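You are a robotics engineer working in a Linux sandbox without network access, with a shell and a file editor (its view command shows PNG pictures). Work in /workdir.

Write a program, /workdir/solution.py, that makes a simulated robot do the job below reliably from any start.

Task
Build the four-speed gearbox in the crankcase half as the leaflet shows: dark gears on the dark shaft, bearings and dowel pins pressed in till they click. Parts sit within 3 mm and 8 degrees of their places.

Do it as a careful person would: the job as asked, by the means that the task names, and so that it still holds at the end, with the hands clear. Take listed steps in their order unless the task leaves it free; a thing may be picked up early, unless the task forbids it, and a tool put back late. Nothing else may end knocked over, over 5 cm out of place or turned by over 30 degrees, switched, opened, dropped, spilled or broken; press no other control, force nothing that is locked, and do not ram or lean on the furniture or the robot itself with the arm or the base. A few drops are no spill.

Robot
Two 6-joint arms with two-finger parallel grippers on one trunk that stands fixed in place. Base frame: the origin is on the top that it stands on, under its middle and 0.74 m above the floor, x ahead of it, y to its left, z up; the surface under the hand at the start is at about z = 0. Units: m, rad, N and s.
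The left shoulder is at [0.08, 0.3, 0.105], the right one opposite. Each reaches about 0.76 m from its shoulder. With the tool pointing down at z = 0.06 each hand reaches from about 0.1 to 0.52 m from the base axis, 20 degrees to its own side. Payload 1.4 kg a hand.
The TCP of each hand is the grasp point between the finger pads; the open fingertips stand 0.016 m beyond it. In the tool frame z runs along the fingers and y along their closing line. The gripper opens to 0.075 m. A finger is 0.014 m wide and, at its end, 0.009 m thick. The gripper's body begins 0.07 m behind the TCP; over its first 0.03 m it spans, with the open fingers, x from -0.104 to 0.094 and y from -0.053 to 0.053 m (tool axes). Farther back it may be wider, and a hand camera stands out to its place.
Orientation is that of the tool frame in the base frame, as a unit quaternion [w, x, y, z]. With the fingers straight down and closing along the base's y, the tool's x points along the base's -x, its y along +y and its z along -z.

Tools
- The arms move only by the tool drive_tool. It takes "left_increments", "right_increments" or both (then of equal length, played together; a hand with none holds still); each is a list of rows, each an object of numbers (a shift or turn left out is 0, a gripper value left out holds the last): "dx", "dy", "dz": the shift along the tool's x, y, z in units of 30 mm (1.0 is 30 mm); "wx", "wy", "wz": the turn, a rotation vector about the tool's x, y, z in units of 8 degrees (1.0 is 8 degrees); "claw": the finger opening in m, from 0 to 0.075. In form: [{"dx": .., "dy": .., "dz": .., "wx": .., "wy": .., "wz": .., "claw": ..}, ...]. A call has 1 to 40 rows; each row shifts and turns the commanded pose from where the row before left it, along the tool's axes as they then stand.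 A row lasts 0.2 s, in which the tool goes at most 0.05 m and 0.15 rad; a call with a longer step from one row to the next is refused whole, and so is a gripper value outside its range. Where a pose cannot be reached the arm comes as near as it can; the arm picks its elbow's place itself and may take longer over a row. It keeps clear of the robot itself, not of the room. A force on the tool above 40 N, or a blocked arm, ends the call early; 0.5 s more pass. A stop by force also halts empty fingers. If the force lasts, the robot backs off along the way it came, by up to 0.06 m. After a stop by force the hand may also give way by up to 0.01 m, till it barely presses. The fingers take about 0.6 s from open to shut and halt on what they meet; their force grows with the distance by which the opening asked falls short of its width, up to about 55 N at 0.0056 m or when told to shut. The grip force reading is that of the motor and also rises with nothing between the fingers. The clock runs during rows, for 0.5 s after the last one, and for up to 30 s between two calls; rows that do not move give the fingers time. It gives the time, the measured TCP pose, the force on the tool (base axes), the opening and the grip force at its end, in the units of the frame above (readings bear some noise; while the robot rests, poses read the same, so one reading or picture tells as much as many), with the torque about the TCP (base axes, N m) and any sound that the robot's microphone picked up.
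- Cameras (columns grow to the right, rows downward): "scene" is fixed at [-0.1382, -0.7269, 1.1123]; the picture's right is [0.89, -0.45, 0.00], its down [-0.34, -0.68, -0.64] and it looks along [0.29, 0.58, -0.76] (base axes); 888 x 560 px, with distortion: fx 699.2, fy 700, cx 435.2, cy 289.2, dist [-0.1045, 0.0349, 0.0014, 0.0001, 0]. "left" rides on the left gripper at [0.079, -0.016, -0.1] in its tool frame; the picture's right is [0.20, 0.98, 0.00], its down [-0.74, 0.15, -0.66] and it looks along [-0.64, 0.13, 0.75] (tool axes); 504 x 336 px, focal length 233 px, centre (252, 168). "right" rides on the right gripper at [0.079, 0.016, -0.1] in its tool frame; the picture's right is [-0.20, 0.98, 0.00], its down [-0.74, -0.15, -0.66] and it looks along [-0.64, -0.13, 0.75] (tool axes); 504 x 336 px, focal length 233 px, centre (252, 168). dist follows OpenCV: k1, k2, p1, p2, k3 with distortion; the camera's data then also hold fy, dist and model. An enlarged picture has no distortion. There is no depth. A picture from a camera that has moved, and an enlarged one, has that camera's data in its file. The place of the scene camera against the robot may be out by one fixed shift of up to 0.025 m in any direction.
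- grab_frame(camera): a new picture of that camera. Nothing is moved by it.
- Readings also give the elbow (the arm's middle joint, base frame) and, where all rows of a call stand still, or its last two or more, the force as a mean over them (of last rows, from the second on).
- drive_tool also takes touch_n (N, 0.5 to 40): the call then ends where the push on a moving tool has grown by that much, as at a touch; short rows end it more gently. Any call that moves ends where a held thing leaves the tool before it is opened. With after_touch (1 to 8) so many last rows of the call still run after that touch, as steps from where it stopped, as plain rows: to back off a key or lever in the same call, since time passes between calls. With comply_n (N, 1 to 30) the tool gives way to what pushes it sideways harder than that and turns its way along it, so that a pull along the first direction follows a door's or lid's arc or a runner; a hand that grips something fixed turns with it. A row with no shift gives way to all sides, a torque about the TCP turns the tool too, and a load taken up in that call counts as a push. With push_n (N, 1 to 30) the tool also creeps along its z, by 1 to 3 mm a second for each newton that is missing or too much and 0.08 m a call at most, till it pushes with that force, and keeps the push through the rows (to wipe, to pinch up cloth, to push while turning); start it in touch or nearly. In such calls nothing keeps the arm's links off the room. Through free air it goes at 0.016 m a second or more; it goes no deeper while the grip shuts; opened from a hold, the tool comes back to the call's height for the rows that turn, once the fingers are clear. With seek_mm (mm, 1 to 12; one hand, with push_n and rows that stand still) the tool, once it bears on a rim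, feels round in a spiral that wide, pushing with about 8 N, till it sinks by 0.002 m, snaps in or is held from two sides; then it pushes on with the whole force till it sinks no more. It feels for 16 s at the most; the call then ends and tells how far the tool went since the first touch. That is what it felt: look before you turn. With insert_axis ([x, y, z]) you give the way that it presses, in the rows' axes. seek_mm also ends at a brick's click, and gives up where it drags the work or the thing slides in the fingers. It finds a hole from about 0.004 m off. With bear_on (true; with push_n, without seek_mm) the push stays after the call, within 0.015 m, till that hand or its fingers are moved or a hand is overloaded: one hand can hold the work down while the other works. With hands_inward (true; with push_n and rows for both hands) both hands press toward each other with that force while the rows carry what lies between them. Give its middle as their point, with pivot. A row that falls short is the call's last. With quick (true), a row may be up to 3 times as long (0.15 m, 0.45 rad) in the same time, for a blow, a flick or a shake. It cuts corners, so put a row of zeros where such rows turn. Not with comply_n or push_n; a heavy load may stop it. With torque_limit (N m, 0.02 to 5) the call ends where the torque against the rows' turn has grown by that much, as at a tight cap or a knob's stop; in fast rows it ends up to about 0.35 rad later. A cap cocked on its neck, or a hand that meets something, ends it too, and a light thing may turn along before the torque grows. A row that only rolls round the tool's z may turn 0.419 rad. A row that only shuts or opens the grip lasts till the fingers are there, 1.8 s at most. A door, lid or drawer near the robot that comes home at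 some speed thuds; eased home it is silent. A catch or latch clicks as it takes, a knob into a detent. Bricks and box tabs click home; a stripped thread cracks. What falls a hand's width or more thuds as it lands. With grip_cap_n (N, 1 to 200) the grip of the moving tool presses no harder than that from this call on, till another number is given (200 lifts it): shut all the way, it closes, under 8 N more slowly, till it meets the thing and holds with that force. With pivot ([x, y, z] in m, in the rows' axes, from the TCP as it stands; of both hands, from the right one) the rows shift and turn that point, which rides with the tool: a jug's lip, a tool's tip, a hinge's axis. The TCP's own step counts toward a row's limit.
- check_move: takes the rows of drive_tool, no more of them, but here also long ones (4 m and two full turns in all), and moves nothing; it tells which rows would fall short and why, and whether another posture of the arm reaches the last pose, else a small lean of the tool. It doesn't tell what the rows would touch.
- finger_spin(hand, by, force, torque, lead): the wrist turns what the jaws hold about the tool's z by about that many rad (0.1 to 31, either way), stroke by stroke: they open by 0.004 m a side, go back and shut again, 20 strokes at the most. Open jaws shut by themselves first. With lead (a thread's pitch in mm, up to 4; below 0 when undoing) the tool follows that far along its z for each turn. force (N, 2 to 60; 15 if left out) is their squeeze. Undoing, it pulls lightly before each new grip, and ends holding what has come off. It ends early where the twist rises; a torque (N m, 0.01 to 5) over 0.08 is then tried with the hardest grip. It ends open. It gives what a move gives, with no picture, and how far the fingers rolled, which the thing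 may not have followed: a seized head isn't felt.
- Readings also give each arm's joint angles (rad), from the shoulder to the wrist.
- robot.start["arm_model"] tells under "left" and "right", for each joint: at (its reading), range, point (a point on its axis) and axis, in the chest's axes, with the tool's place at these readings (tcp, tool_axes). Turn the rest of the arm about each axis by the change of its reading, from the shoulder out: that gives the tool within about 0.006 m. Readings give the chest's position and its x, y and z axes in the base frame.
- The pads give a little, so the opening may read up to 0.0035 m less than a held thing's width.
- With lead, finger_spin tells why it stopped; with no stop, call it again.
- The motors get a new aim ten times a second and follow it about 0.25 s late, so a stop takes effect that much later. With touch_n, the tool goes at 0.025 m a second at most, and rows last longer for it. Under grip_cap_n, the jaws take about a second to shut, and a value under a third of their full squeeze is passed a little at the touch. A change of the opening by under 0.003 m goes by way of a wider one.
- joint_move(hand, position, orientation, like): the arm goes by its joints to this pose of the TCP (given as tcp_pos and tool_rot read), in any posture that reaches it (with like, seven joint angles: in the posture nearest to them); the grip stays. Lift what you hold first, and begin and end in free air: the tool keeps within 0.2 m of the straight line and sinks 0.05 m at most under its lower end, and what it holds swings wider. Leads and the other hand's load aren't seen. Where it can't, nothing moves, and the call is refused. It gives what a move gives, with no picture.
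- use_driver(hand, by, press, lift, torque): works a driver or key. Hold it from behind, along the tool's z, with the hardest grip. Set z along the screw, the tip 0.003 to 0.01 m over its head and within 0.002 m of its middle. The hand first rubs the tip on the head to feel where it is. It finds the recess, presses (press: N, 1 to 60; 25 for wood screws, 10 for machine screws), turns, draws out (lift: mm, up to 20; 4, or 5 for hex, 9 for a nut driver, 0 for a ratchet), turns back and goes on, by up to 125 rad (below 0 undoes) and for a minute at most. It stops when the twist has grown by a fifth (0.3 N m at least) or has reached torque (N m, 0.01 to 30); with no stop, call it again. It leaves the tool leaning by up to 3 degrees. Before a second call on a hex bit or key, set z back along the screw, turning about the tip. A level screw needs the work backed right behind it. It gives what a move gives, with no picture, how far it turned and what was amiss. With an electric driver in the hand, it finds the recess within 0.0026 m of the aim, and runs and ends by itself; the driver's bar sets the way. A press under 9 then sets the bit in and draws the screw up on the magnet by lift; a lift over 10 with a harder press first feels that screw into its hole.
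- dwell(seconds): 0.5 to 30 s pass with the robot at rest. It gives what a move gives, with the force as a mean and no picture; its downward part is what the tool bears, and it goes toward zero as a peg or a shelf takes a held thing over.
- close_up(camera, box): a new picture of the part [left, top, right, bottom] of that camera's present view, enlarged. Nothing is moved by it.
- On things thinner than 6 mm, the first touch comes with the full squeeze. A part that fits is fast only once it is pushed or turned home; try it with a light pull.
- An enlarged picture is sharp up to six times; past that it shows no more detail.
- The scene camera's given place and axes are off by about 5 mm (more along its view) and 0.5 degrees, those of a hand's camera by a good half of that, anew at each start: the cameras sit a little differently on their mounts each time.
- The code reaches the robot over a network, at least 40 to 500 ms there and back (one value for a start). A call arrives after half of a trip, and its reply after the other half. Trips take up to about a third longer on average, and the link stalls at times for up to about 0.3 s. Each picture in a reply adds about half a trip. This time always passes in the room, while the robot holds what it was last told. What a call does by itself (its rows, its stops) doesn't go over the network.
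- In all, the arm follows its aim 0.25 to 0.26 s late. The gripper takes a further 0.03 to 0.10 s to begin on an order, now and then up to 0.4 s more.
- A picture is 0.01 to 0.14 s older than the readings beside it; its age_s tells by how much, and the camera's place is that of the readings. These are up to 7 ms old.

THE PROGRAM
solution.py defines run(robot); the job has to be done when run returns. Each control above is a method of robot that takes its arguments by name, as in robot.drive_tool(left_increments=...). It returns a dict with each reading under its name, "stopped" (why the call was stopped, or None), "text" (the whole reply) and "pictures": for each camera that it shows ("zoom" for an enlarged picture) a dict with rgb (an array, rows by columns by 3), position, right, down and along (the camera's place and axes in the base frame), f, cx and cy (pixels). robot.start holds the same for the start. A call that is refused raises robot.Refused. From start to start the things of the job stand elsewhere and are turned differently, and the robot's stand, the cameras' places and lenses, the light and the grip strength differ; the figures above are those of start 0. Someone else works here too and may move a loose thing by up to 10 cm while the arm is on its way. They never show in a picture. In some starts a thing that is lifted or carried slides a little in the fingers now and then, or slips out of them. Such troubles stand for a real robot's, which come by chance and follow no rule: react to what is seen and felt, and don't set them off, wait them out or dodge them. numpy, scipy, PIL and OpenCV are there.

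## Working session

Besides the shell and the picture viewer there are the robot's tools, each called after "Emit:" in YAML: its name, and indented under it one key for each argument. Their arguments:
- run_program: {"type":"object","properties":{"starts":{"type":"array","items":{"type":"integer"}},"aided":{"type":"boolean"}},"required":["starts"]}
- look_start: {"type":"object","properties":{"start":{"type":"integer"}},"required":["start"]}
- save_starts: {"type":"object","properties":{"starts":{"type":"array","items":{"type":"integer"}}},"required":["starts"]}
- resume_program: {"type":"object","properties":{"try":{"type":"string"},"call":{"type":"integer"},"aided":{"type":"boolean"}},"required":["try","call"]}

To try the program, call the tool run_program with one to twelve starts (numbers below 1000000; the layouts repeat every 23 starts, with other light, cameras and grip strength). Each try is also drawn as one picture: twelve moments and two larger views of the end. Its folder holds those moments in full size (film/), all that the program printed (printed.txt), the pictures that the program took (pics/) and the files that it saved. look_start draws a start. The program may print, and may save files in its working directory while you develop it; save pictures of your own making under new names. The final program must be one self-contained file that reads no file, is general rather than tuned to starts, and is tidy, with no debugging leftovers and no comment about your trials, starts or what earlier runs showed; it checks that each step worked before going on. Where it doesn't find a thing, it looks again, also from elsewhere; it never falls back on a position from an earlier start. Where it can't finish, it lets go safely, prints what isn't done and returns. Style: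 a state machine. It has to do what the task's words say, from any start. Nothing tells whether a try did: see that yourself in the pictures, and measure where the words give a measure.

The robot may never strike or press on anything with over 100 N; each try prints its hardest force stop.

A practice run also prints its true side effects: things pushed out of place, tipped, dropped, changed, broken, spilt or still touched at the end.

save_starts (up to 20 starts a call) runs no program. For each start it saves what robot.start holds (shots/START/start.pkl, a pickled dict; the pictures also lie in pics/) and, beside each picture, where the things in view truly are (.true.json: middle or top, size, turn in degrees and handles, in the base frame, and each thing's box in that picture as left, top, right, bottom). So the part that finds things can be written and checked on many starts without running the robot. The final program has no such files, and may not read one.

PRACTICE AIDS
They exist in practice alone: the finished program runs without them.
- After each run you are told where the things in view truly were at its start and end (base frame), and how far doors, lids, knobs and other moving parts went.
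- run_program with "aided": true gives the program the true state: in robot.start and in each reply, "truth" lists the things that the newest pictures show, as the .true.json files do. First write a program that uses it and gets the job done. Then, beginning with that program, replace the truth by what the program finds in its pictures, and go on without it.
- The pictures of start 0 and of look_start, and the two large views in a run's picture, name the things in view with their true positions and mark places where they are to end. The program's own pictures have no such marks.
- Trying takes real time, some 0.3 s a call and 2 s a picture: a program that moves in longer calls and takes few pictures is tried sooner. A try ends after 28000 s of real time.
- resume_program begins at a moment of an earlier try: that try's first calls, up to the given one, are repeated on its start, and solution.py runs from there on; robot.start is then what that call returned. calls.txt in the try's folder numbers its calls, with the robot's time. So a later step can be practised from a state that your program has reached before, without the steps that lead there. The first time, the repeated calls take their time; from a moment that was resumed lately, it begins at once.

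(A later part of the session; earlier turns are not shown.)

```bash
cd /workdir && cat src/c_vision.py src/d_parts.py
```

```text
# ---------------------------------------------------------------- fitting shapes to pictures

class View:
    """A picture, its lens, the pose of its camera and what hides things from it."""
    DIRECTIONS = 12

    def __init__(self, picture):
        left, _, right = np.linalg.svd(np.array([picture[key] for key in ("right", "down", "along")], float).T)
        self.pose = pose(picture["position"], left @ right)
        self.focal = np.array([picture["f"], picture.get("fy", picture["f"])], float)
        self.centre = np.array([picture["cx"], picture["cy"]]) - 0.5
        self.distortion = picture.get("dist")
        self.rgb = np.asarray(picture["rgb"], np.float32)
        self.size = np.array(self.rgb.shape[1::-1])
        self.blockers = []
        self.cache = {}

    @property
    def eye(self):
        return self.pose[:3, 3]

    def distort(self, plane):
        if self.distortion is None:
            return plane
        k1, k2, p1, p2, k3 = self.distortion
        x, y = np.clip(plane[..., 0], -1.3, 1.3), np.clip(plane[..., 1], -1.3, 1.3)
        r2 = x * x + y * y
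        gain = 1 + r2 * (k1 + r2 * (k2 + r2 * k3))
        return np.stack([x * gain + 2 * p1 * x * y + p2 * (r2 + 2 * x * x),
                         y * gain + p1 * (r2 + 2 * y * y) + 2 * p2 * x * y], -1)

    def project(self, points):
        local = apply(inverse(self.pose), points)
        return self.distort(local[..., :2] / np.maximum(local[..., 2:], 1e-4)) * self.focal + self.centre

    def on_plane(self, pixels, height):
        """Where the rays through these pixels meet a level plane."""
        wanted = (np.asarray(pixels, float) - self.centre) / self.focal
        plane = wanted
        for _ in range(6):
            plane = plane + wanted - self.distort(plane)
        rays = np.concatenate([plane, np.ones_like(plane[..., :1])], -1) @ self.pose[:3, :3].T
        return self.eye + rays * (height - self.eye[2]) / np.minimum(rays[..., 2:], -1e-3)

    def scale(self, point):
        """Pixels to a metre at this point."""
        return self.focal[0] / max((point - self.eye) @ self.pose[:3, 2], 0.02)

    def contains(self, pixels, border=2):
        return np.all((pixels >= border) & (pixels < self.size - border - 1), axis=-1)

    def sees(self, points):
        clear = self.contains(self.project(points))
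        for shape, frame in self.blockers:
            back = inverse(frame)
            clear &= ~shape.hides(apply(back, points), apply(back, self.eye), 0.7 * MM)
        return clear

    def gradients(self, shrink=1):
        """Colour gradients along x and y and the local brightness, as seven channels."""
        if ("gradients", shrink) not in self.cache:
            image = self.rgb
            if shrink > 1:
                image = cv2.resize(image, None, fx=1 / shrink, fy=1 / shrink, interpolation=cv2.INTER_AREA)
            image = cv2.GaussianBlur(image, (0, 0), 0.8)
            grey = image.mean(2, keepdims=True)
            image = grey + 2 * (image - grey)
            level = cv2.GaussianBlur(grey, (0, 0), 2.5) + 40
            self.cache["gradients", shrink] = (cv2.Sobel(image, -1, 1, 0, scale=1 / 8),
                                               cv2.Sobel(image, -1, 0, 1, scale=1 / 8), level)
        return self.cache["gradients", shrink]

    def edge_maps(self, shrink):
        """For each direction, how surely an edge with that normal runs by each pixel."""
        if ("maps", shrink) not in self.cache:
            gx, gy, level = self.gradients(shrink)
            xx, xy, yy = (gx * gx).mean(2), (gx * gy).mean(2), (gy * gy).mean(2)
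            size = np.sqrt(xx + yy)
            normal = 0.5 * np.arctan2(2 * xy, xx - yy)
            strength = edge_strength(size / level) * np.clip(size / (cv2.dilate(size, np.ones((3, 3))) + 1e-6), 0, 1) ** 3
            maps = []
            for k in range(self.DIRECTIONS):
                match = strength * np.maximum(np.cos(2 * (normal - k * np.pi / self.DIRECTIONS)), 0) ** 3
                maps.append(cv2.GaussianBlur(cv2.dilate(match.astype(np.float32), np.ones((2, 2))), (0, 0), 0.6))
            self.cache["maps", shrink] = np.array(maps)
        return self.cache["maps", shrink]

    def tinted(self, points, tint):
        """For rows of points, how far the colour at each lies within a tint's ranges."""
        if tint not in self.cache:
            red, green, blue = np.moveaxis(np.log(cv2.GaussianBlur(self.rgb, (0, 0), 0.7) + 12), -1, 0)
            a, b = red - green, blue - green
            self.cache[tint] = ((a > tint[0]) & (a < tint[1]) & (b > tint[2]) & (b < tint[3])).astype(np.float32)
        return sample(self.cache[tint], self.project(points))


def edge_strength(contrast):
    return contrast ** 2 / (contrast ** 2 + 0.018 ** 2)


def sample(image, pixels):
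    pixels = pixels.astype(np.float32)
    return cv2.remap(image, pixels[..., 0], pixels[..., 1], cv2.INTER_LINEAR, borderMode=cv2.BORDER_REPLICATE)


def visible_edges(view, shape, frame):
    """The points and directions of the shape's edges that the view shows, in the shape's frame."""
    points, tangents = shape.edges(apply(inverse(frame), view.eye))
    keep = view.sees(apply(frame, points))
    return points[keep], tangents[keep]


def image_edges(view, frame, points, tangents):
    pixels = view.project(apply(frame, points))
    along = unit(view.project(apply(frame, points + 0.1 * MM * tangents)) - pixels)
    return pixels, np.stack([-along[:, 1], along[:, 0]], 1)


def nearest_edges(view, pixels, normals, reach):
    """Across each outline point, the offset to the likeliest edge and that edge's strength."""
    gx, gy, level = view.gradients()
    steps = np.arange(-np.ceil(2 * reach) - 2, np.ceil(2 * reach) + 3)
    line = pixels[:, None] + steps[None, :, None] * normals[:, None]
    gx, gy, nx, ny = sample(gx, line), sample(gy, line), normals[:, 0, None, None], normals[:, 1, None, None]
    across = np.sqrt(((gx * nx + gy * ny) ** 2).mean(2))
    along = np.sqrt(((gy * nx - gx * ny) ** 2).mean(2))
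    before, middle, after = across[:, :-2], across[:, 1:-1], across[:, 2:]
    contrast = middle / sample(level, line)[:, 1:-1]
    strength = edge_strength(contrast) * (middle ** 2 / (middle ** 2 + along[:, 1:-1] ** 2 + 1e-9)) ** 3
    strength *= (middle >= before) & (middle > after)
    offset = steps[1:-1] + np.clip(0.5 * (before - after) / np.minimum(before + after - 2 * middle, -1e-6), -0.5, 0.5)
    best = np.argmax(strength * contrast ** 0.3 * np.exp(-0.5 * (offset / reach) ** 2), axis=1)
    rows = np.arange(len(pixels))
    return offset[rows, best], strength[rows, best]


@dataclass
class Fit:
    """A shape's pose, the share of its visible outline found there, and how well the pose is fixed."""
    frame: np.ndarray
    quality: float = 0.0
    count: int = 0
    information: np.ndarray = None


def refine(views, shape, frame, spread, reach, prior=None):
    """Moves a shape until its outline lies on the pictures' edges; spread is the prior's uncertainty."""
    prior = frame if prior is None else prior
    stiffness = np.diag(1 / np.asarray(spread, float) ** 2)
    result = Fit(frame)
    for number, width in enumerate(np.r_[np.geomspace(max(reach, 1.2), 1.2, 6), 1.2, 1.2]):
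        if number % 3 == 0:
            outlines = [(view, *visible_edges(view, shape, frame)) for view in views]
            outlines = [outline for outline in outlines if len(outline[1]) >= 8]
            if not outlines:
                return result
        slopes, offsets, strengths = [], [], []
        for view, points, tangents in outlines:
            pixels, normals = image_edges(view, frame, points, tangents)
            offset, strength = nearest_edges(view, pixels, normals, width)
            world = apply(frame, points)
            shift = np.stack([((view.project(world + 1e-5 * axis) - pixels) * normals).sum(1) / 1e-5
                              for axis in frame[:3, :3].T], 1)
            slopes.append(np.hstack([shift, np.cross(points, shift)]))
            offsets.append(offset)
            strengths.append(strength * view.contains(pixels))
        slope, offset, strength = np.vstack(slopes), np.concatenate(offsets), np.concatenate(strengths)
        step, pull = np.zeros(6), stiffness @ twist_between(frame, prior)
        for _ in range(3):
            weight = strength / (1 + ((offset - slope @ step) / width) ** 2) ** 2 / width ** 2
            information = slope.T @ (weight[:, None] * slope) * min(1.0, 80 / len(offset))
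            push = slope.T @ (weight * offset) * min(1.0, 80 / len(offset))
            step = np.linalg.solve(information + stiffness, push + pull)
        frame = nudged(frame, step)
        quality = np.mean(strength * np.exp(-0.5 * ((offset - slope @ step) / 1.2) ** 2))
        result = Fit(frame, float(quality), len(offset), information)
    return result


def slide(view, shape, frame, radius, count, level=False):
    """Slides the outline over the picture by up to radius (m), across the view or level; the best scores and frames."""
    points, tangents = visible_edges(view, shape, frame)
    if len(points) < 12:
        return []
    middle = apply(frame, shape.middle)
    scale = view.scale(middle)
    shrink = int(np.clip(round(scale * shape.grain), 1, 4))
    every = max(1, len(points) // 150)
    pixels, normals = image_edges(view, frame, points[::every], tangents[::every])
    maps = view.edge_maps(shrink)
    span = int(np.ceil(radius * scale / shrink))
    bins = np.rint(np.arctan2(normals[:, 1], normals[:, 0]) / np.pi * view.DIRECTIONS).astype(int) % view.DIRECTIONS
    total = np.zeros((2 * span + 1, 2 * span + 1), np.float32)
    for (x, y), k in zip(((pixels + 0.5) / shrink + 0.5).astype(int).tolist(), bins.tolist()):
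        x0, y0 = max(x - span, 0), max(y - span, 0)
        patch = maps[k, y0:y + span + 1, x0:x + span + 1]
        x0, y0 = x0 - x + span, y0 - y + span
        total[y0:y0 + patch.shape[0], x0:x0 + patch.shape[1]] += patch
    rows, columns = np.nonzero(total >= cv2.dilate(total, np.ones((5, 5))))
    hits = []
    for index in np.argsort(-total[rows, columns])[:count]:
        shift = np.array([columns[index] - span, rows[index] - span]) * shrink
        move = view.on_plane(view.project(middle) + shift, middle[2]) - middle if level \
            else view.pose[:3, :2] @ shift / scale
        hits.append((total[rows[index], columns[index]] / len(pixels), pose(move) @ frame))
    return hits


def variants(view, shape, frame, angle, share):
    """The frame, also tipped toward the camera and spun by an angle, and nearer or farther by a share."""
    middle, steps = apply(frame, shape.middle), (0, -1, 1)
    return [pose(middle + (middle - view.eye) * share * far, rotation(view.pose[:3, 0] * angle * tip))
            @ pose(-middle) @ frame @ about(2, angle * spin) for far in steps for tip in steps for spin in steps]


def locate(view, shape, frame, spread, radius, tries=3, level=False, starts=None):
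    """Finds a shape within radius (m) of a frame or of other starts, whichever way its teeth stand."""
    spins = np.arange(4) * np.pi / 2 / shape.teeth if shape.teeth else [0.0]
    hits = [hit for start in starts or [frame] for spin in spins
            for hit in slide(view, shape, start @ about(2, spin), radius, tries, level)]
    hits.sort(key=lambda hit: -hit[0])
    reach = 2.0 * np.clip(round(view.scale(apply(frame, shape.middle)) * shape.grain), 1, 4)
    fits = [refine([view], shape, start, spread, reach, frame @ about(2, twist_between(frame, start)[5]))
            for _, start in hits[:tries]]
    best = max(fits, key=lambda fit: fit.quality, default=Fit(frame))
    if best.quality > 0.35 and not level:
        prior = frame @ about(2, twist_between(frame, best.frame)[5])
        best = max(best, refine([view], shape, best.frame, spread, 1.5 * reach, prior), key=lambda fit: fit.quality)
    return best
# ---------------------------------------------------------------- the kit (sizes in mm)

def gear(teeth):
    tip = 0.75 * teeth + 1.5
    collar = [(15.2, 10)] if tip > 19 else []
    return Turned([(8.8, 14.24), (9.56, 15), (11.74, 15), (12.45, 13.9), (12.45, 10), *collar, (tip, 10), (tip, 0)],
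                  teeth, face=10)


def rod(radius, top, chamfer):
    return [(0, top), (radius - chamfer, top), (radius, top - chamfer)]


def pinion(radius, hub, teeth, spigot):
    tip = 0.75 * teeth + 1.5
    return [(radius, 24), (hub, 24), (hub, 19), (tip, 19), (tip, 9), (spigot, 9), (spigot, 1)]


# Ranges of log(red / green) and log(blue / green).
TINTS = {"grey": (-0.1, 0.17, -0.3, 0.12), "orange": (0.12, 1.2, -0.9, -0.05), "red": (0.4, 2.0, -0.6, 0.15),
         "yellow": (-0.12, 0.33, -2.5, -0.4), "blue": (-1.5, -0.05, 0.15, 1.5), "bronze": (0.1, 0.9, -1.5, -0.42)}


@dataclass
class Kind:
    """A kind of part: the width and fingertip height of its grip, the circles (radius, height) that show its tint,
    and the tint of its flank. Its weight and how it lies when it has fallen over follow from its shape."""
    shape: Turned
    width: float
    grip: float
    tint: str
    marks: list
    flank: str = "grey"

    def __post_init__(self):
        self.width, self.grip = self.width * MM, self.grip * MM
        self.marks = np.vstack([circle(radius, height, np.inf)[0][::2] for radius, height in self.marks]) * MM
        self.tall = self.shape.height > 2 * self.shape.radius
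        radii, lows, highs = np.array(self.shape.drums).T
        volumes = np.pi * (radii ** 2 - self.shape.profile[0, 0] ** 2) * (highs - lows)
        self.weight = min(STEEL * volumes.sum(), 3.0)
        balance, angles = np.average((lows + highs) / 2, weights=volumes), np.arange(80, 100, 0.25) * DEG
        radii, heights = self.shape.profile.T
        levels = (np.outer(np.sin(angles), radii) + np.outer(np.cos(angles), balance - heights)).max(1)
        self.lying = pose(levels.min() * UP) @ about(1, angles[np.argmin(levels)]) @ pose(-balance * UP)


def gear_kind(teeth, tint):
    return Kind(gear(teeth), 1.5 * teeth - 1, 2.5, tint, [(13.9, 10)] if teeth > 20 else [(12.45, 12)])


STEEL = 77e3
SHANK = [(5, 35), (5, 60), (5, 85)]
KINDS = {
    "bearing": Kind(ring(7.7, 16, 9, 0.8, marks=(10.0, 13.7)), 32, 4.3, "orange", [(11.85, 9)]),
    "main shaft": Kind(Turned(rod(8.5, 96, 1.4) + pinion(8.5, 10, 14, 7.4), 14, face=19), 17, 76, "grey", SHANK),
    "counter shaft": Kind(Turned(rod(8.5, 96, 1.4) + [(8.5, 9), (7.4, 9), (7.4, 1)]), 17, 76, "grey", SHANK),
    "kick shaft": Kind(Turned(rod(7, 109, 1.3) + pinion(7, 10.4, 22, 6), 22, face=19), 14, 85, "yellow", SHANK,
                       "yellow"),
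    "white bright gear": gear_kind(40, "grey"),
    "red bright gear": gear_kind(34, "red"),
    "red dark gear": gear_kind(20, "red"),
    "yellow bright gear": gear_kind(30, "yellow"),
    "yellow dark gear": gear_kind(24, "yellow"),
    "blue bright gear": gear_kind(26, "blue"),
    "blue dark gear": gear_kind(28, "blue"),
    "spacer ring": Kind(ring(8.8, 13, 10, 0.8), 26, 2.5, "grey", [(10.9, 10)]),
    "bronze bush": Kind(ring(8.8, 12, 14, 0.8), 24, 3, "bronze", [(8.8, 11), (10.4, 14), (12, 8)], "bronze"),
    "shift drum": Kind(Turned(rod(6, 81, 1.1) + [(6, 69), (15, 69), (16, 68), (16, 9), (6, 9), (6, 1)]), 32, 52,
                       "grey", [(11, 69), (10, 45)]),
    "dowel pin": Kind(Turned(rod(5, 22, 1.2) + [(5, 1.2)], spacing=1.0), 10, 13, "grey", [(2, 22)]),
}
HOLDER_FOOT, HOLDER_PITCH = 6 * MM, 55 * MM
IN_HOLDER = ("main shaft", "counter shaft")


def stands(frame):
    return lean(frame) < 45 * DEG


@dataclass(eq=False)
class Part:
    """A part where it was last seen, and how much speaks for it."""
    name: str
    frame: np.ndarray
    evidence: float = 0.0
    brightness: float = 0.0

    @property
    def kind(self):
        return KINDS[self.name]

    @property
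    def shape(self):
        return self.kind.shape

    @property
    def standing(self):
        return stands(self.frame)

    @property
    def in_holder(self):
        return self.name in IN_HOLDER and self.standing and self.frame[2, 3] > 0

    @property
    def place(self):
        return apply(self.frame, self.shape.middle) * [1, 1, 0]

    @property
    def seat(self):
        """The part's frame, whichever way the part is spun about its axis."""
        return squared(self.frame, LEFT if self.standing else np.cross(UP, self.frame[:3, 2]))

    def resting(self, frame):
        """The pose nearest to a frame in which the part rests, at the height at which it stood."""
        axis, grip = frame[:3, 2], self.kind.grip * UP
        rest = pose(self.frame[2, 3] * UP) if stands(frame) else about(2, heading(axis)) @ self.kind.lying
        return pose(rest[:3, 3] + (apply(frame, grip) - apply(rest, grip)) * [1, 1, 0],
                    swing(axis, rest[:3, 2]) @ frame[:3, :3])


class Card:
    """The leaflet's card. Its frame lies on the bench under the middle of its lower edge; it leans back along x."""
    WIDTH, DEPTH, LOW, HIGH = 420, 151, 14, 270
    middle = np.array([DEPTH, 0, LOW + HIGH]) / 2 * MM
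    grain, teeth = 2 * MM, 0

    def __init__(self):
        left, right = ([(0, y, self.LOW), (self.DEPTH, y, self.HIGH)] for y in (self.WIDTH / 2, -self.WIDTH / 2))
        corners = np.array([*left, *right[::-1], left[0]])
        self.outline = polyline(corners * MM, 6 * MM)
        self.hides = Convex(np.vstack([corners, corners * [1, 1, 0]])).hides

    def edges(self, eye):
        return self.outline


class Case:
    """The crankcase half. Its frame lies on the bench under the counter shaft, with y toward the main shaft."""
    FLOOR, SEAT, RIM, WALL = 26.0, 35.0, 51.0, 4.95
    CORNERS = [(-48.95, -75.85, 27), (54.4, -79.4, 27), (79.6, -1.95, 27), (69.2, 85.6, 27), (-49, 94.1, 27)]
    HOLES = {"main": (0, 40.5, SEAT, 16.35, 20.35), "counter": (0, 0, SEAT, 16.35, 20.35),
             "kick": (0, -47, SEAT, 6.25, 13), "drum": (48, 28.3, SEAT, 6.25, 13),
             "near pin": (-30, 90.3, RIM, 5.15, 9.5), "far pin": (50.1, -67.7, RIM, 5.15, 9.5)}
    BOARD = (14.3, 7, 81.3, 110, 19)
    middle = np.array([12, 7, 43]) * MM
    grain, teeth = 1.2 * MM, 0

    def __init__(self):
        outer, inner = rounded(self.CORNERS, 0), rounded(self.CORNERS, self.WALL)
        self.hull = Convex([(x, y, z) for x, y in outer for z in (0, self.RIM - 0.8)])
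        self.window = Convex([(x, y, z) for x, y in inner for z in (0, 100)])
        self.collars = [(ring(bore, radius, 3, 0.9, spacing=2.5), np.array([x, y, top - 3]) * MM)
                        for x, y, top, bore, radius in self.HOLES.values()]
        loops = [np.c_[line, np.full(len(line), self.RIM)] * MM for line in (outer, inner)]
        points, tangents = joined([polyline(np.vstack([loop, loop[:1]]), 3 * MM) for loop in loops])
        keep = np.all([np.hypot(*(points - foot)[:, :2].T) > collar.radius for collar, foot in self.collars], 0)
        self.rim = points[keep], tangents[keep]
        self.outline = rounded(self.CORNERS, self.WALL / 2)[np.arange(35) % 7 % 3 == 0]

    def edges(self, eye):
        curves = [self.rim]
        for collar, foot in self.collars:
            points, tangents = collar.edges(eye - foot)
            keep = points[:, 2] > 1.5 * MM
            points = points + foot
            if foot[2] < self.SEAT * MM:
                keep &= self.through_window(points, eye, 0.0)
            else:
                in_wall = (self.hull.distance(points * [1, 1, 0.5]) < 0) & (self.window.distance(points) > 0)
                keep &= ~in_wall | (np.hypot(*(points - foot)[:, :2].T) < 7 * MM)
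            curves.append((points[keep], tangents[keep]))
        return joined(curves)

    def through_window(self, points, eye, margin):
        share = (self.RIM * MM - points[:, 2:]) / np.maximum(eye[2] - points[:, 2:], 1e-6)
        return self.window.distance(points + np.maximum(share, 0) * (eye - points)) < -margin

    def hides(self, points, eye, margin):
        open_to_view = self.through_window(points, eye, margin) & (points[:, 2] > (self.SEAT - 1.5) * MM)
        return self.hull.hides(points, eye, margin) & ~open_to_view

    def spot(self, hole, height):
        return pose(np.array([*self.HOLES[hole][:2], height]) * MM)


CASE, CARD = Case(), Card()


@dataclass
class Step:
    """One part of the leaflet: the heights of its foot when home and where it first meets its hole or shaft."""
    kind: str
    hole: str
    home: float
    entry: float
    pressed: bool = False

    @property
    def threaded(self):
        return self.entry > Case.RIM

    @property
    def spot(self):
        return CASE.spot(self.hole, self.home)

    @property
    def depth(self):
        return (self.entry - self.home) * MM


def leaflet_steps():
    floor, top = Case.FLOOR, Case.FLOOR + 96
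    steps = [Step("bearing", hole, floor, Case.SEAT, pressed=True) for hole in ("main", "counter")]
    steps += [Step(hole + " shaft", hole, floor, Case.SEAT) for hole in ("main", "counter")]
    steps += [Step("white bright gear", "counter", floor + 9, top), Step("kick shaft", "kick", floor, Case.SEAT)]
    for colour, height in (("red", 24), ("yellow", 39), ("blue", 54)):
        steps += [Step(colour + " dark gear", "main", floor + height, top),
                  Step(colour + " bright gear", "counter", floor + height, top)]
    for kind, height in (("spacer ring", 69), ("bronze bush", 79)):
        steps += [Step(kind, hole, floor + height, top) for hole in ("main", "counter")]
    steps.append(Step("shift drum", "drum", floor, Case.SEAT))
    return steps + [Step("dowel pin", hole, Case.RIM - 10, Case.RIM, pressed=True) for hole in ("near pin", "far pin")]
```

```bash
cd /workdir && cat src/e_arm.py
```

```text
# ---------------------------------------------------------------- the robot

DOWN = about(1, np.pi)
JOINT_LOW = np.array([-2.583, -1.535, 0.035, -1.535, 0.035, -2.059])
JOINT_HIGH = np.array([3.019, 2.059, 3.054, 1.535, 3.106, 2.059])
UPPER_ARM, FOREARM, WRIST, TOOL = 0.264, np.array([0.245, 0, 0.06]), 0.074, np.array([0.044, 0, 0.1662])
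WIDEST = 0.075
TIP_BACK, TIP_FRONT, TIP = -6.5 * MM, 5.3 * MM, 16.7 * MM


def shoulder(side):
    return np.array([0.06, 0.3 * side, 0.105])


def links(side, joints):
    """The frames of the upper arm, the forearm, the wrist and the tool."""
    q = np.moveaxis(joints, -1, 0)
    upper = pose(shoulder(side)) @ about(2, -side * q[0]) @ pose([0.02, 0, 0]) @ about(1, q[1])
    fore = upper @ pose(UPPER_ARM * UP) @ about(1, q[2] - np.pi / 2)
    wrist = fore @ pose(FOREARM) @ about(1, q[3] - np.pi / 2) @ pose(-WRIST * UP)
    return upper, fore, wrist, wrist @ about(0, side * (q[4] - np.pi / 2)) @ about(2, side * q[5]) @ DOWN @ pose(TOOL)


def solve(side, frames):
    """The joint angles for these tool frames; not a number where they are out of reach."""
    x, y, z = np.moveaxis(apply(frames, -TOOL) - shoulder(side), -1, 0)
    yaw = np.arctan2(y, x)
    hand = about(2, -yaw) @ frames @ DOWN
    pitch = np.arctan2(hand[..., 0, 2], hand[..., 2, 2])
    out, up, reach = np.hypot(x, y) - 0.02 + WRIST * np.sin(pitch), z + WRIST * np.cos(pitch), np.linalg.norm(FOREARM)
    cosine = (out ** 2 + up ** 2 - UPPER_ARM ** 2 - reach ** 2) / (2 * UPPER_ARM * reach)
    bend = np.arccos(np.where(np.abs(cosine) <= 1, cosine, np.nan))
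    lift = np.arctan2(out, up) - np.arctan2(reach * np.sin(bend), UPPER_ARM + reach * cosine)
    elbow = bend + np.arctan2(FOREARM[2], FOREARM[0])
    return np.stack([-side * yaw, lift, elbow, pitch + np.pi - lift - elbow,
                     np.pi / 2 - side * np.arcsin(np.clip(hand[..., 1, 2], -1, 1)),
                     side * np.arctan2(hand[..., 1, 0], hand[..., 1, 1])], -1)


def joint_room(joints):
    """How far a posture is from the nearest joint limit or from the stretched elbow."""
    room = np.minimum(joints - JOINT_LOW, JOINT_HIGH - joints).min(-1)
    return np.nan_to_num(np.minimum(room, 0.5 * (joints[..., 2] - 0.45)), nan=-1.0)


class Fingers:
    """The two fingers as the hand camera sees them, in the tool frame."""
    SECTIONS = [(15.3, -5.5, 3.3), (-12, -31, 8), (-45, -75, 22), (-61, -95, 25)]
    middle = np.zeros(3)
    grain, teeth = 0.5 * MM, 0

    def __init__(self, opening):
        self.half = opening / 2 / MM
        self.pieces = [Convex([(x, side * (self.half + y), z) for z, back, thick in pair
                               for x in (back, 5) for y in (0, thick)])
                       for side in (-1, 1) for pair in zip(self.SECTIONS, self.SECTIONS[1:])]

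    def edges(self, eye):
        curves = []
        for side in (-1, 1):
            lines = [[(4.7, 3.3, 13.8), (4.7, 8.0, -12), (4.7, 22.1, -45.2)], [(5, 1, 15.3), (5, 2.4, 15.3)]]
            if side * eye[1] < (self.half - 2) * MM:
                lines += [[(3.5, 0, 14.5), (-4.5, 0, 14.5)], [(-9.9, 0, 11.8), (-42, 1.4, -25.2)]]
            if abs(eye[1] - side * self.half * MM) > 2 * MM:
                lines.append([(4.7, 0, 13.8), (4.7, 2.3, -35.2)])
            curves += [polyline((np.array(line) + [0, self.half, 0]) * [MM, side * MM, MM], 1.2 * MM) for line in lines]
        return joined(curves)

    def hides(self, points, eye, margin):
        return np.any([piece.hides(points, eye, margin) for piece in self.pieces], 0)


class Calibration:
    """Learns from things seen with the hand camera how far the arm truly is from its readings.

    Its values are the joints' offsets and gains, the wrist's sag, the stand's pose and a local rest at the tool."""
    REST = np.array([0, 0.4, 1.3, 1.4, np.pi / 2, 0])
    LOCAL = np.r_[[1.0 * MM] * 3, [0.3 * DEG] * 3]
    SPREAD = np.r_[np.array([0.6, 0.5, 0.5, 2.5, 1.8, 2.5] + [0.5] * 6 + [1.0]) * DEG,
                   np.array([18, 18, 4]) * MM, np.array([0.4, 0.7, 0.4]) * DEG, LOCAL]

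    def __init__(self, side):
        self.side, self.values, self.covariance = side, np.zeros(len(self.SPREAD)), np.diag(self.SPREAD ** 2)
        self.learnt_at = None

    def offsets(self, joints, values):
        offsets = values[:6] + values[6:12] * np.sin(joints - self.REST)
        offsets[..., 3] += values[12] * np.sin(joints[..., 1:4].sum(-1))
        return offsets

    def stand(self, values):
        return nudged(pose(shoulder(self.side)), values[13:19]) @ pose(-shoulder(self.side))

    def tool(self, joints, values=None):
        values = self.values if values is None else values
        return nudged(self.stand(values) @ links(self.side, joints + self.offsets(joints, values))[-1], values[19:])

    def joints(self, frames):
        local = nudged(np.eye(4), self.values[19:])
        true = solve(self.side, inverse(self.stand(self.values)) @ frames @ inverse(local))
        return true - self.offsets(true - self.offsets(true, self.values), self.values)

    def learn(self, joints, seen, expected, noise):
        """A Kalman update: the thing with this pose in the tool frame stands at expected."""
        def miss(values):
            return twist_between(expected, self.tool(joints, values) @ seen)
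        if self.learnt_at is not None:
            kept = np.r_[np.ones(19), np.full(6, 0.95 * np.exp(-np.linalg.norm(joints - self.learnt_at) / 0.25))]
            self.values = self.values * kept
            self.covariance = self.covariance * np.outer(kept, kept) + np.diag((1 - kept ** 2) * self.SPREAD ** 2)
        values = self.values
        for _ in range(2):
            slope = np.stack([(miss(values + 1e-6 * step) - miss(values)) / 1e-6 for step in np.eye(len(values))], 1)
            surprise = miss(values) + slope @ (self.values - values)
            total = slope @ self.covariance @ slope.T + noise
            excess = max(0.0, surprise @ np.linalg.solve(total, surprise) / 12 - 1)
            covariance = self.covariance + np.diag(np.r_[np.zeros(19), excess * self.LOCAL ** 2])
            gain = covariance @ slope.T @ np.linalg.inv(slope @ covariance @ slope.T + noise)
            values = self.values - gain @ surprise
        self.values, self.covariance, self.learnt_at = values, covariance - gain @ slope @ covariance, joints


class Interrupted(Exception):
    """A move ended early."""


def row(twist):
    return dict(zip(("dx", "dy", "dz", "wx", "wy", "wz"), map(float, twist / np.repeat([0.03, 8 * DEG], 3))))


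class Arm:
    """One arm with its gripper and camera. Frames are in the bench frame, as calibrated so far.

    A joint moves only once its aim leads it by more than a dead band, whose middle and width are learnt on the way."""
    STIFFNESS = np.array([80, 80, 80, 40, 15, 15.0])
    LEVERS = np.array([0.4, 0.35, 0.35, 0.24, 0.17, 0.05])
    PROBES = 1e-6 * np.vstack([np.zeros(6), np.eye(6)])
    SHOULDER, FINE = 1, [1, 3, 4]

    def __init__(self, robot, name):
        self.robot, self.name, self.side = robot, name, 1 if name == "left" else -1
        self.calibration = Calibration(self.side)
        self.clicked, self.load = False, 0.0
        self.note(robot.start)
        self.commanded = self.reading
        self.sag, self.band = np.array([0, -4, -3, 0, 0, 0]) * 1e-3, np.array([5, 19, 15, 14, 11, 10]) * 1e-3
        self.lens = View(robot.start["pictures"][name])
        self.stated_mount = inverse(self.commanded) @ self.lens.pose
        self.mount = self.stated_mount

    def note(self, reply):
        w, x, y, z = reply[self.name + "_tool_rot"]
        self.joints = solve(self.side, pose(reply[self.name + "_tcp_pos"], Rotation.from_quat([x, y, z, w]).as_matrix()))
        self.posture = list(map(float, reply[self.name + "_joint angles"]))
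        self.opening = reply[self.name + "_gripper_width"]
        self.force = np.array(reply.get(self.name + "_mean force") or reply[self.name + "_wrist_force"])
        self.clicked = self.clicked or "snap" in str(reply.get("heard")) or "click" in str(reply.get("heard"))

    @property
    def reading(self):
        return links(self.side, self.joints)[-1]

    @property
    def tool(self):
        return self.calibration.tool(self.joints)

    @property
    def aim(self):
        return solve(self.side, self.commanded)

    @property
    def foot(self):
        return self.calibration.stand(self.calibration.values) @ pose(shoulder(self.side))

    def joints_for(self, frames):
        return self.calibration.joints(frames)

    def slopes(self, point):
        """How a point of the tool moves with each joint."""
        places = apply(self.calibration.tool(self.joints + self.PROBES), point)
        return (places[1:] - places[0]) / 1e-6

    def balanced(self, joints):
        """The aim that holds a posture against sag and load, in the middle of the dead bands."""
        heights = links(self.side, joints + self.PROBES)[-1][:, 2, 3]
        return joints + self.sag + self.load * (heights[1:] - heights[0]) / 1e-6 / self.STIFFNESS

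    def anchor(self):
        """Makes the present pose the commanded one, which the robot changes untold where it stops or falls short."""
        reading = self.reading
        x, y, z, w = Rotation.from_matrix(reading[:3, :3]).as_quat().tolist()
        with suppress(self.robot.Refused):
            self.note(self.robot.joint_move(hand=self.name, position=reading[:3, 3].tolist(), orientation=[w, x, y, z],
                                            like=self.posture))
            self.commanded = reading

    def reaches(self, frame):
        """Asks the robot whether it would go straight to a frame."""
        twist = twist_between(self.commanded, links(self.side, self.joints_for(frame))[-1])
        return "fall short" not in self.robot.check_move(**{self.name + "_increments": [row(twist)]})["text"]

    def send(self, rows):
        reply = self.robot.drive_tool(**{self.name + "_increments": rows})
        self.note(reply)
        if reply["stopped"]:
            self.commanded = self.reading
            raise Interrupted(reply["stopped"])

    def command(self, aims, opening=None, rest=1):
        """Takes the commanded pose through these joint postures, in steps as fine as the robot takes them."""
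        rows, commanded = [], self.commanded
        for end in links(self.side, np.array(aims))[-1]:
            twist = twist_between(commanded, end)
            count = int(max(np.linalg.norm(twist[:3]) / 0.049, np.linalg.norm(twist[3:]) / 0.148)) + 1
            for station in between(commanded, end, np.arange(1, count + 1) / count):
                step = twist_between(commanded, station).round(4)
                commanded = nudged(commanded, step)
                rows.append((row(step), commanded))
        rows += [({}, commanded) for _ in range(rest)]
        if opening is not None:
            rows[0][0]["claw"] = float(min(opening, WIDEST))
        for first in range(0, len(rows), 40):
            batch = rows[first:first + 40]
            try:
                self.send([increments for increments, _ in batch])
            except self.robot.Refused as refusal:
                raise Interrupted(str(refusal)) from refusal
            self.commanded = batch[-1][1]

    def follow(self, path, opening=None, rest=1, free=True, leading=None):
        """Drives through postures, leading each joint by its dead band; free tells that nothing is touched."""
        start = last = self.joints
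        if leading is None:
            leading = np.clip((self.aim - self.balanced(start)) / self.band, -1, 1)
        aims, turn = [], start
        for joints in path:
            turn = np.where((joints - last) * (last - turn) < 0, last, turn)
            leading = np.clip(leading + (joints - last) * self.LEVERS / (0.3 * MM), -1, 1)
            aims.append(self.balanced(joints) + self.band * leading)
            last = joints
        self.command(aims, opening, rest)
        if free:
            surprise = np.clip(last - self.joints, -0.008, 0.008) * (np.abs(leading) == 1)
            moved = (self.joints - turn) * leading > 0.004
            stuck = ~moved & (surprise * leading > 0.003)
            self.sag = np.clip(self.sag + 0.3 * surprise * (moved | stuck), -0.025, 0.025)
            self.band = np.clip(self.band + 0.1 * surprise * leading * moved, 0.002, 0.03)

    def line(self, goal, stride=0.01, **options):
        """Moves the tool straight to a frame."""
        twist = twist_between(self.tool, goal)
        count = int(max(np.linalg.norm(twist[:3]), 0.2 * np.linalg.norm(twist[3:])) / stride) + 1
        path = self.joints_for(between(self.tool, goal, np.arange(1, count + 1) / count))
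        if np.isnan(path).any() or joint_room(path[-1]) < -0.1:
            raise Interrupted("out of reach")
        self.follow(np.clip(path, JOINT_LOW + 0.02, JOINT_HIGH - 0.02), **options)

    def nudge(self, change, rows=1, free=True):
        """Turns some joints, while friction holds the others still."""
        self.follow(self.joints + np.outer(np.arange(1, rows + 1) / rows, change), free=free, leading=np.sign(change))

    def fine_change(self, point, target):
        """The turns of shoulder and wrist that bring a point of the tool to a target, and how far each moves it."""
        slopes, change = self.slopes(point), np.zeros(6)
        change[self.FINE] = np.linalg.solve(slopes[self.FINE].T, target - apply(self.tool, point))
        return change, np.abs(change) * np.linalg.norm(slopes, axis=1)

    def centre(self, point, target, height, tolerance, tries=7):
        """Brings a point of the tool to a height over a target, so that the shoulder alone would take it there."""
        for _ in range(tries):
            change, ways = self.fine_change(point, target)
            lift = self.slopes(point)[self.SHOULDER, 2]
            change[self.SHOULDER] += height / lift
            ways[self.SHOULDER] = abs(change[self.SHOULDER] * lift)
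            amiss = ways > np.where(np.arange(6) == self.SHOULDER, tolerance[1], tolerance[0])
            if not amiss.any():
                return True
            self.nudge(change * amiss)
        return False

    def lower(self, point, height, free=False):
        """Takes a point of the tool down or up to a height with the shoulder alone, which keeps it over its place."""
        way = height - apply(self.tool, point)[2]
        change = np.eye(6)[self.SHOULDER] * way / self.slopes(point)[self.SHOULDER, 2]
        self.nudge(change, int(abs(way) / (2.5 * MM)) + 1, free)

    def bear(self, newtons):
        """Stretches the soft joints so that the fingertips press straight down with this force."""
        change = self.slopes(TIP * UP) @ (self.force - newtons * UP) / self.STIFFNESS
        self.command(self.aim + np.outer([0.33, 0.67, 1], change))

    def ease(self):
        """Takes back what the arm presses with."""
        for _ in range(3):
            self.command([self.balanced(self.joints)], rest=0)
            if np.linalg.norm(self.force) < 6:
                break

    def press(self):
        """Presses down ever harder till something clicks; tells whether it did."""
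        for newtons in (10, 17, 23, 28, 33):
            if not self.clicked:
                self.bear(newtons)
        self.ease()
        return self.clicked

    def grip(self, opening):
        self.send([{"claw": float(min(opening, WIDEST))}])

    def look(self, points=None):
        """A picture from the hand camera, enlarged round these points if they are given."""
        self.lens.pose = self.tool @ self.mount
        view = take_picture(self.robot, self.name, self.lens, points)
        self.joints = solve(self.side, view.pose @ inverse(self.stated_mount))
        view.pose, view.blockers = self.tool @ self.mount, [(Fingers(self.opening), self.tool)]
        return view

    def find_fingers(self):
        """Measures where the camera truly sits from the outline of the fingers."""
        for view in (self.lens, self.look()):
            view.pose, view.blockers = self.mount, []
            fit = locate(view, Fingers(self.opening), np.eye(4), [4 * MM] * 3 + [0.3 * DEG] * 3, 8 * MM)
            if fit.quality > 0.55:
                self.mount = inverse(fit.frame) @ self.mount
                return

    def learn(self, view, fit, expected, doubt):
        """Improves the calibration by a fit of a thing known to be at expected, give or take doubt along and about
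        the bench's axes. The view and the fit move along."""
        before, axes = self.tool, np.kron(np.eye(2), expected[:3, :3])
        noise = np.linalg.inv(fit.information + np.diag([1e3] * 3 + [1.0] * 3)) + axes.T @ np.diag(np.square(doubt)) @ axes
        self.calibration.learn(self.joints, inverse(before) @ fit.frame, expected, noise)
        change = self.tool @ inverse(before)
        fit.frame = change @ fit.frame
        view.pose, view.blockers[0] = change @ view.pose, (Fingers(self.opening), self.tool)


def take_picture(robot, camera, whole, points):
    """The camera's picture, enlarged as far as these points allow; whole is a full view from the same place."""
    if points is not None:
        pixels = np.clip(whole.project(np.asarray(points)), 0, whole.size)
        low, high = pixels.min(0), pixels.max(0)
        share = max(((high - low) / whole.size).max(), 1 / 6)
        if share < 0.9:
            corner = np.clip((low + high - share * whole.size) / 2, 0, (1 - share) * whole.size)
            box = [int(round(value)) for value in (*corner, *(corner + share * whole.size))]
            return View(robot.close_up(camera=camera, box=box)["pictures"]["zoom"])
    return View(robot.grab_frame(camera=camera)["pictures"][camera])
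```

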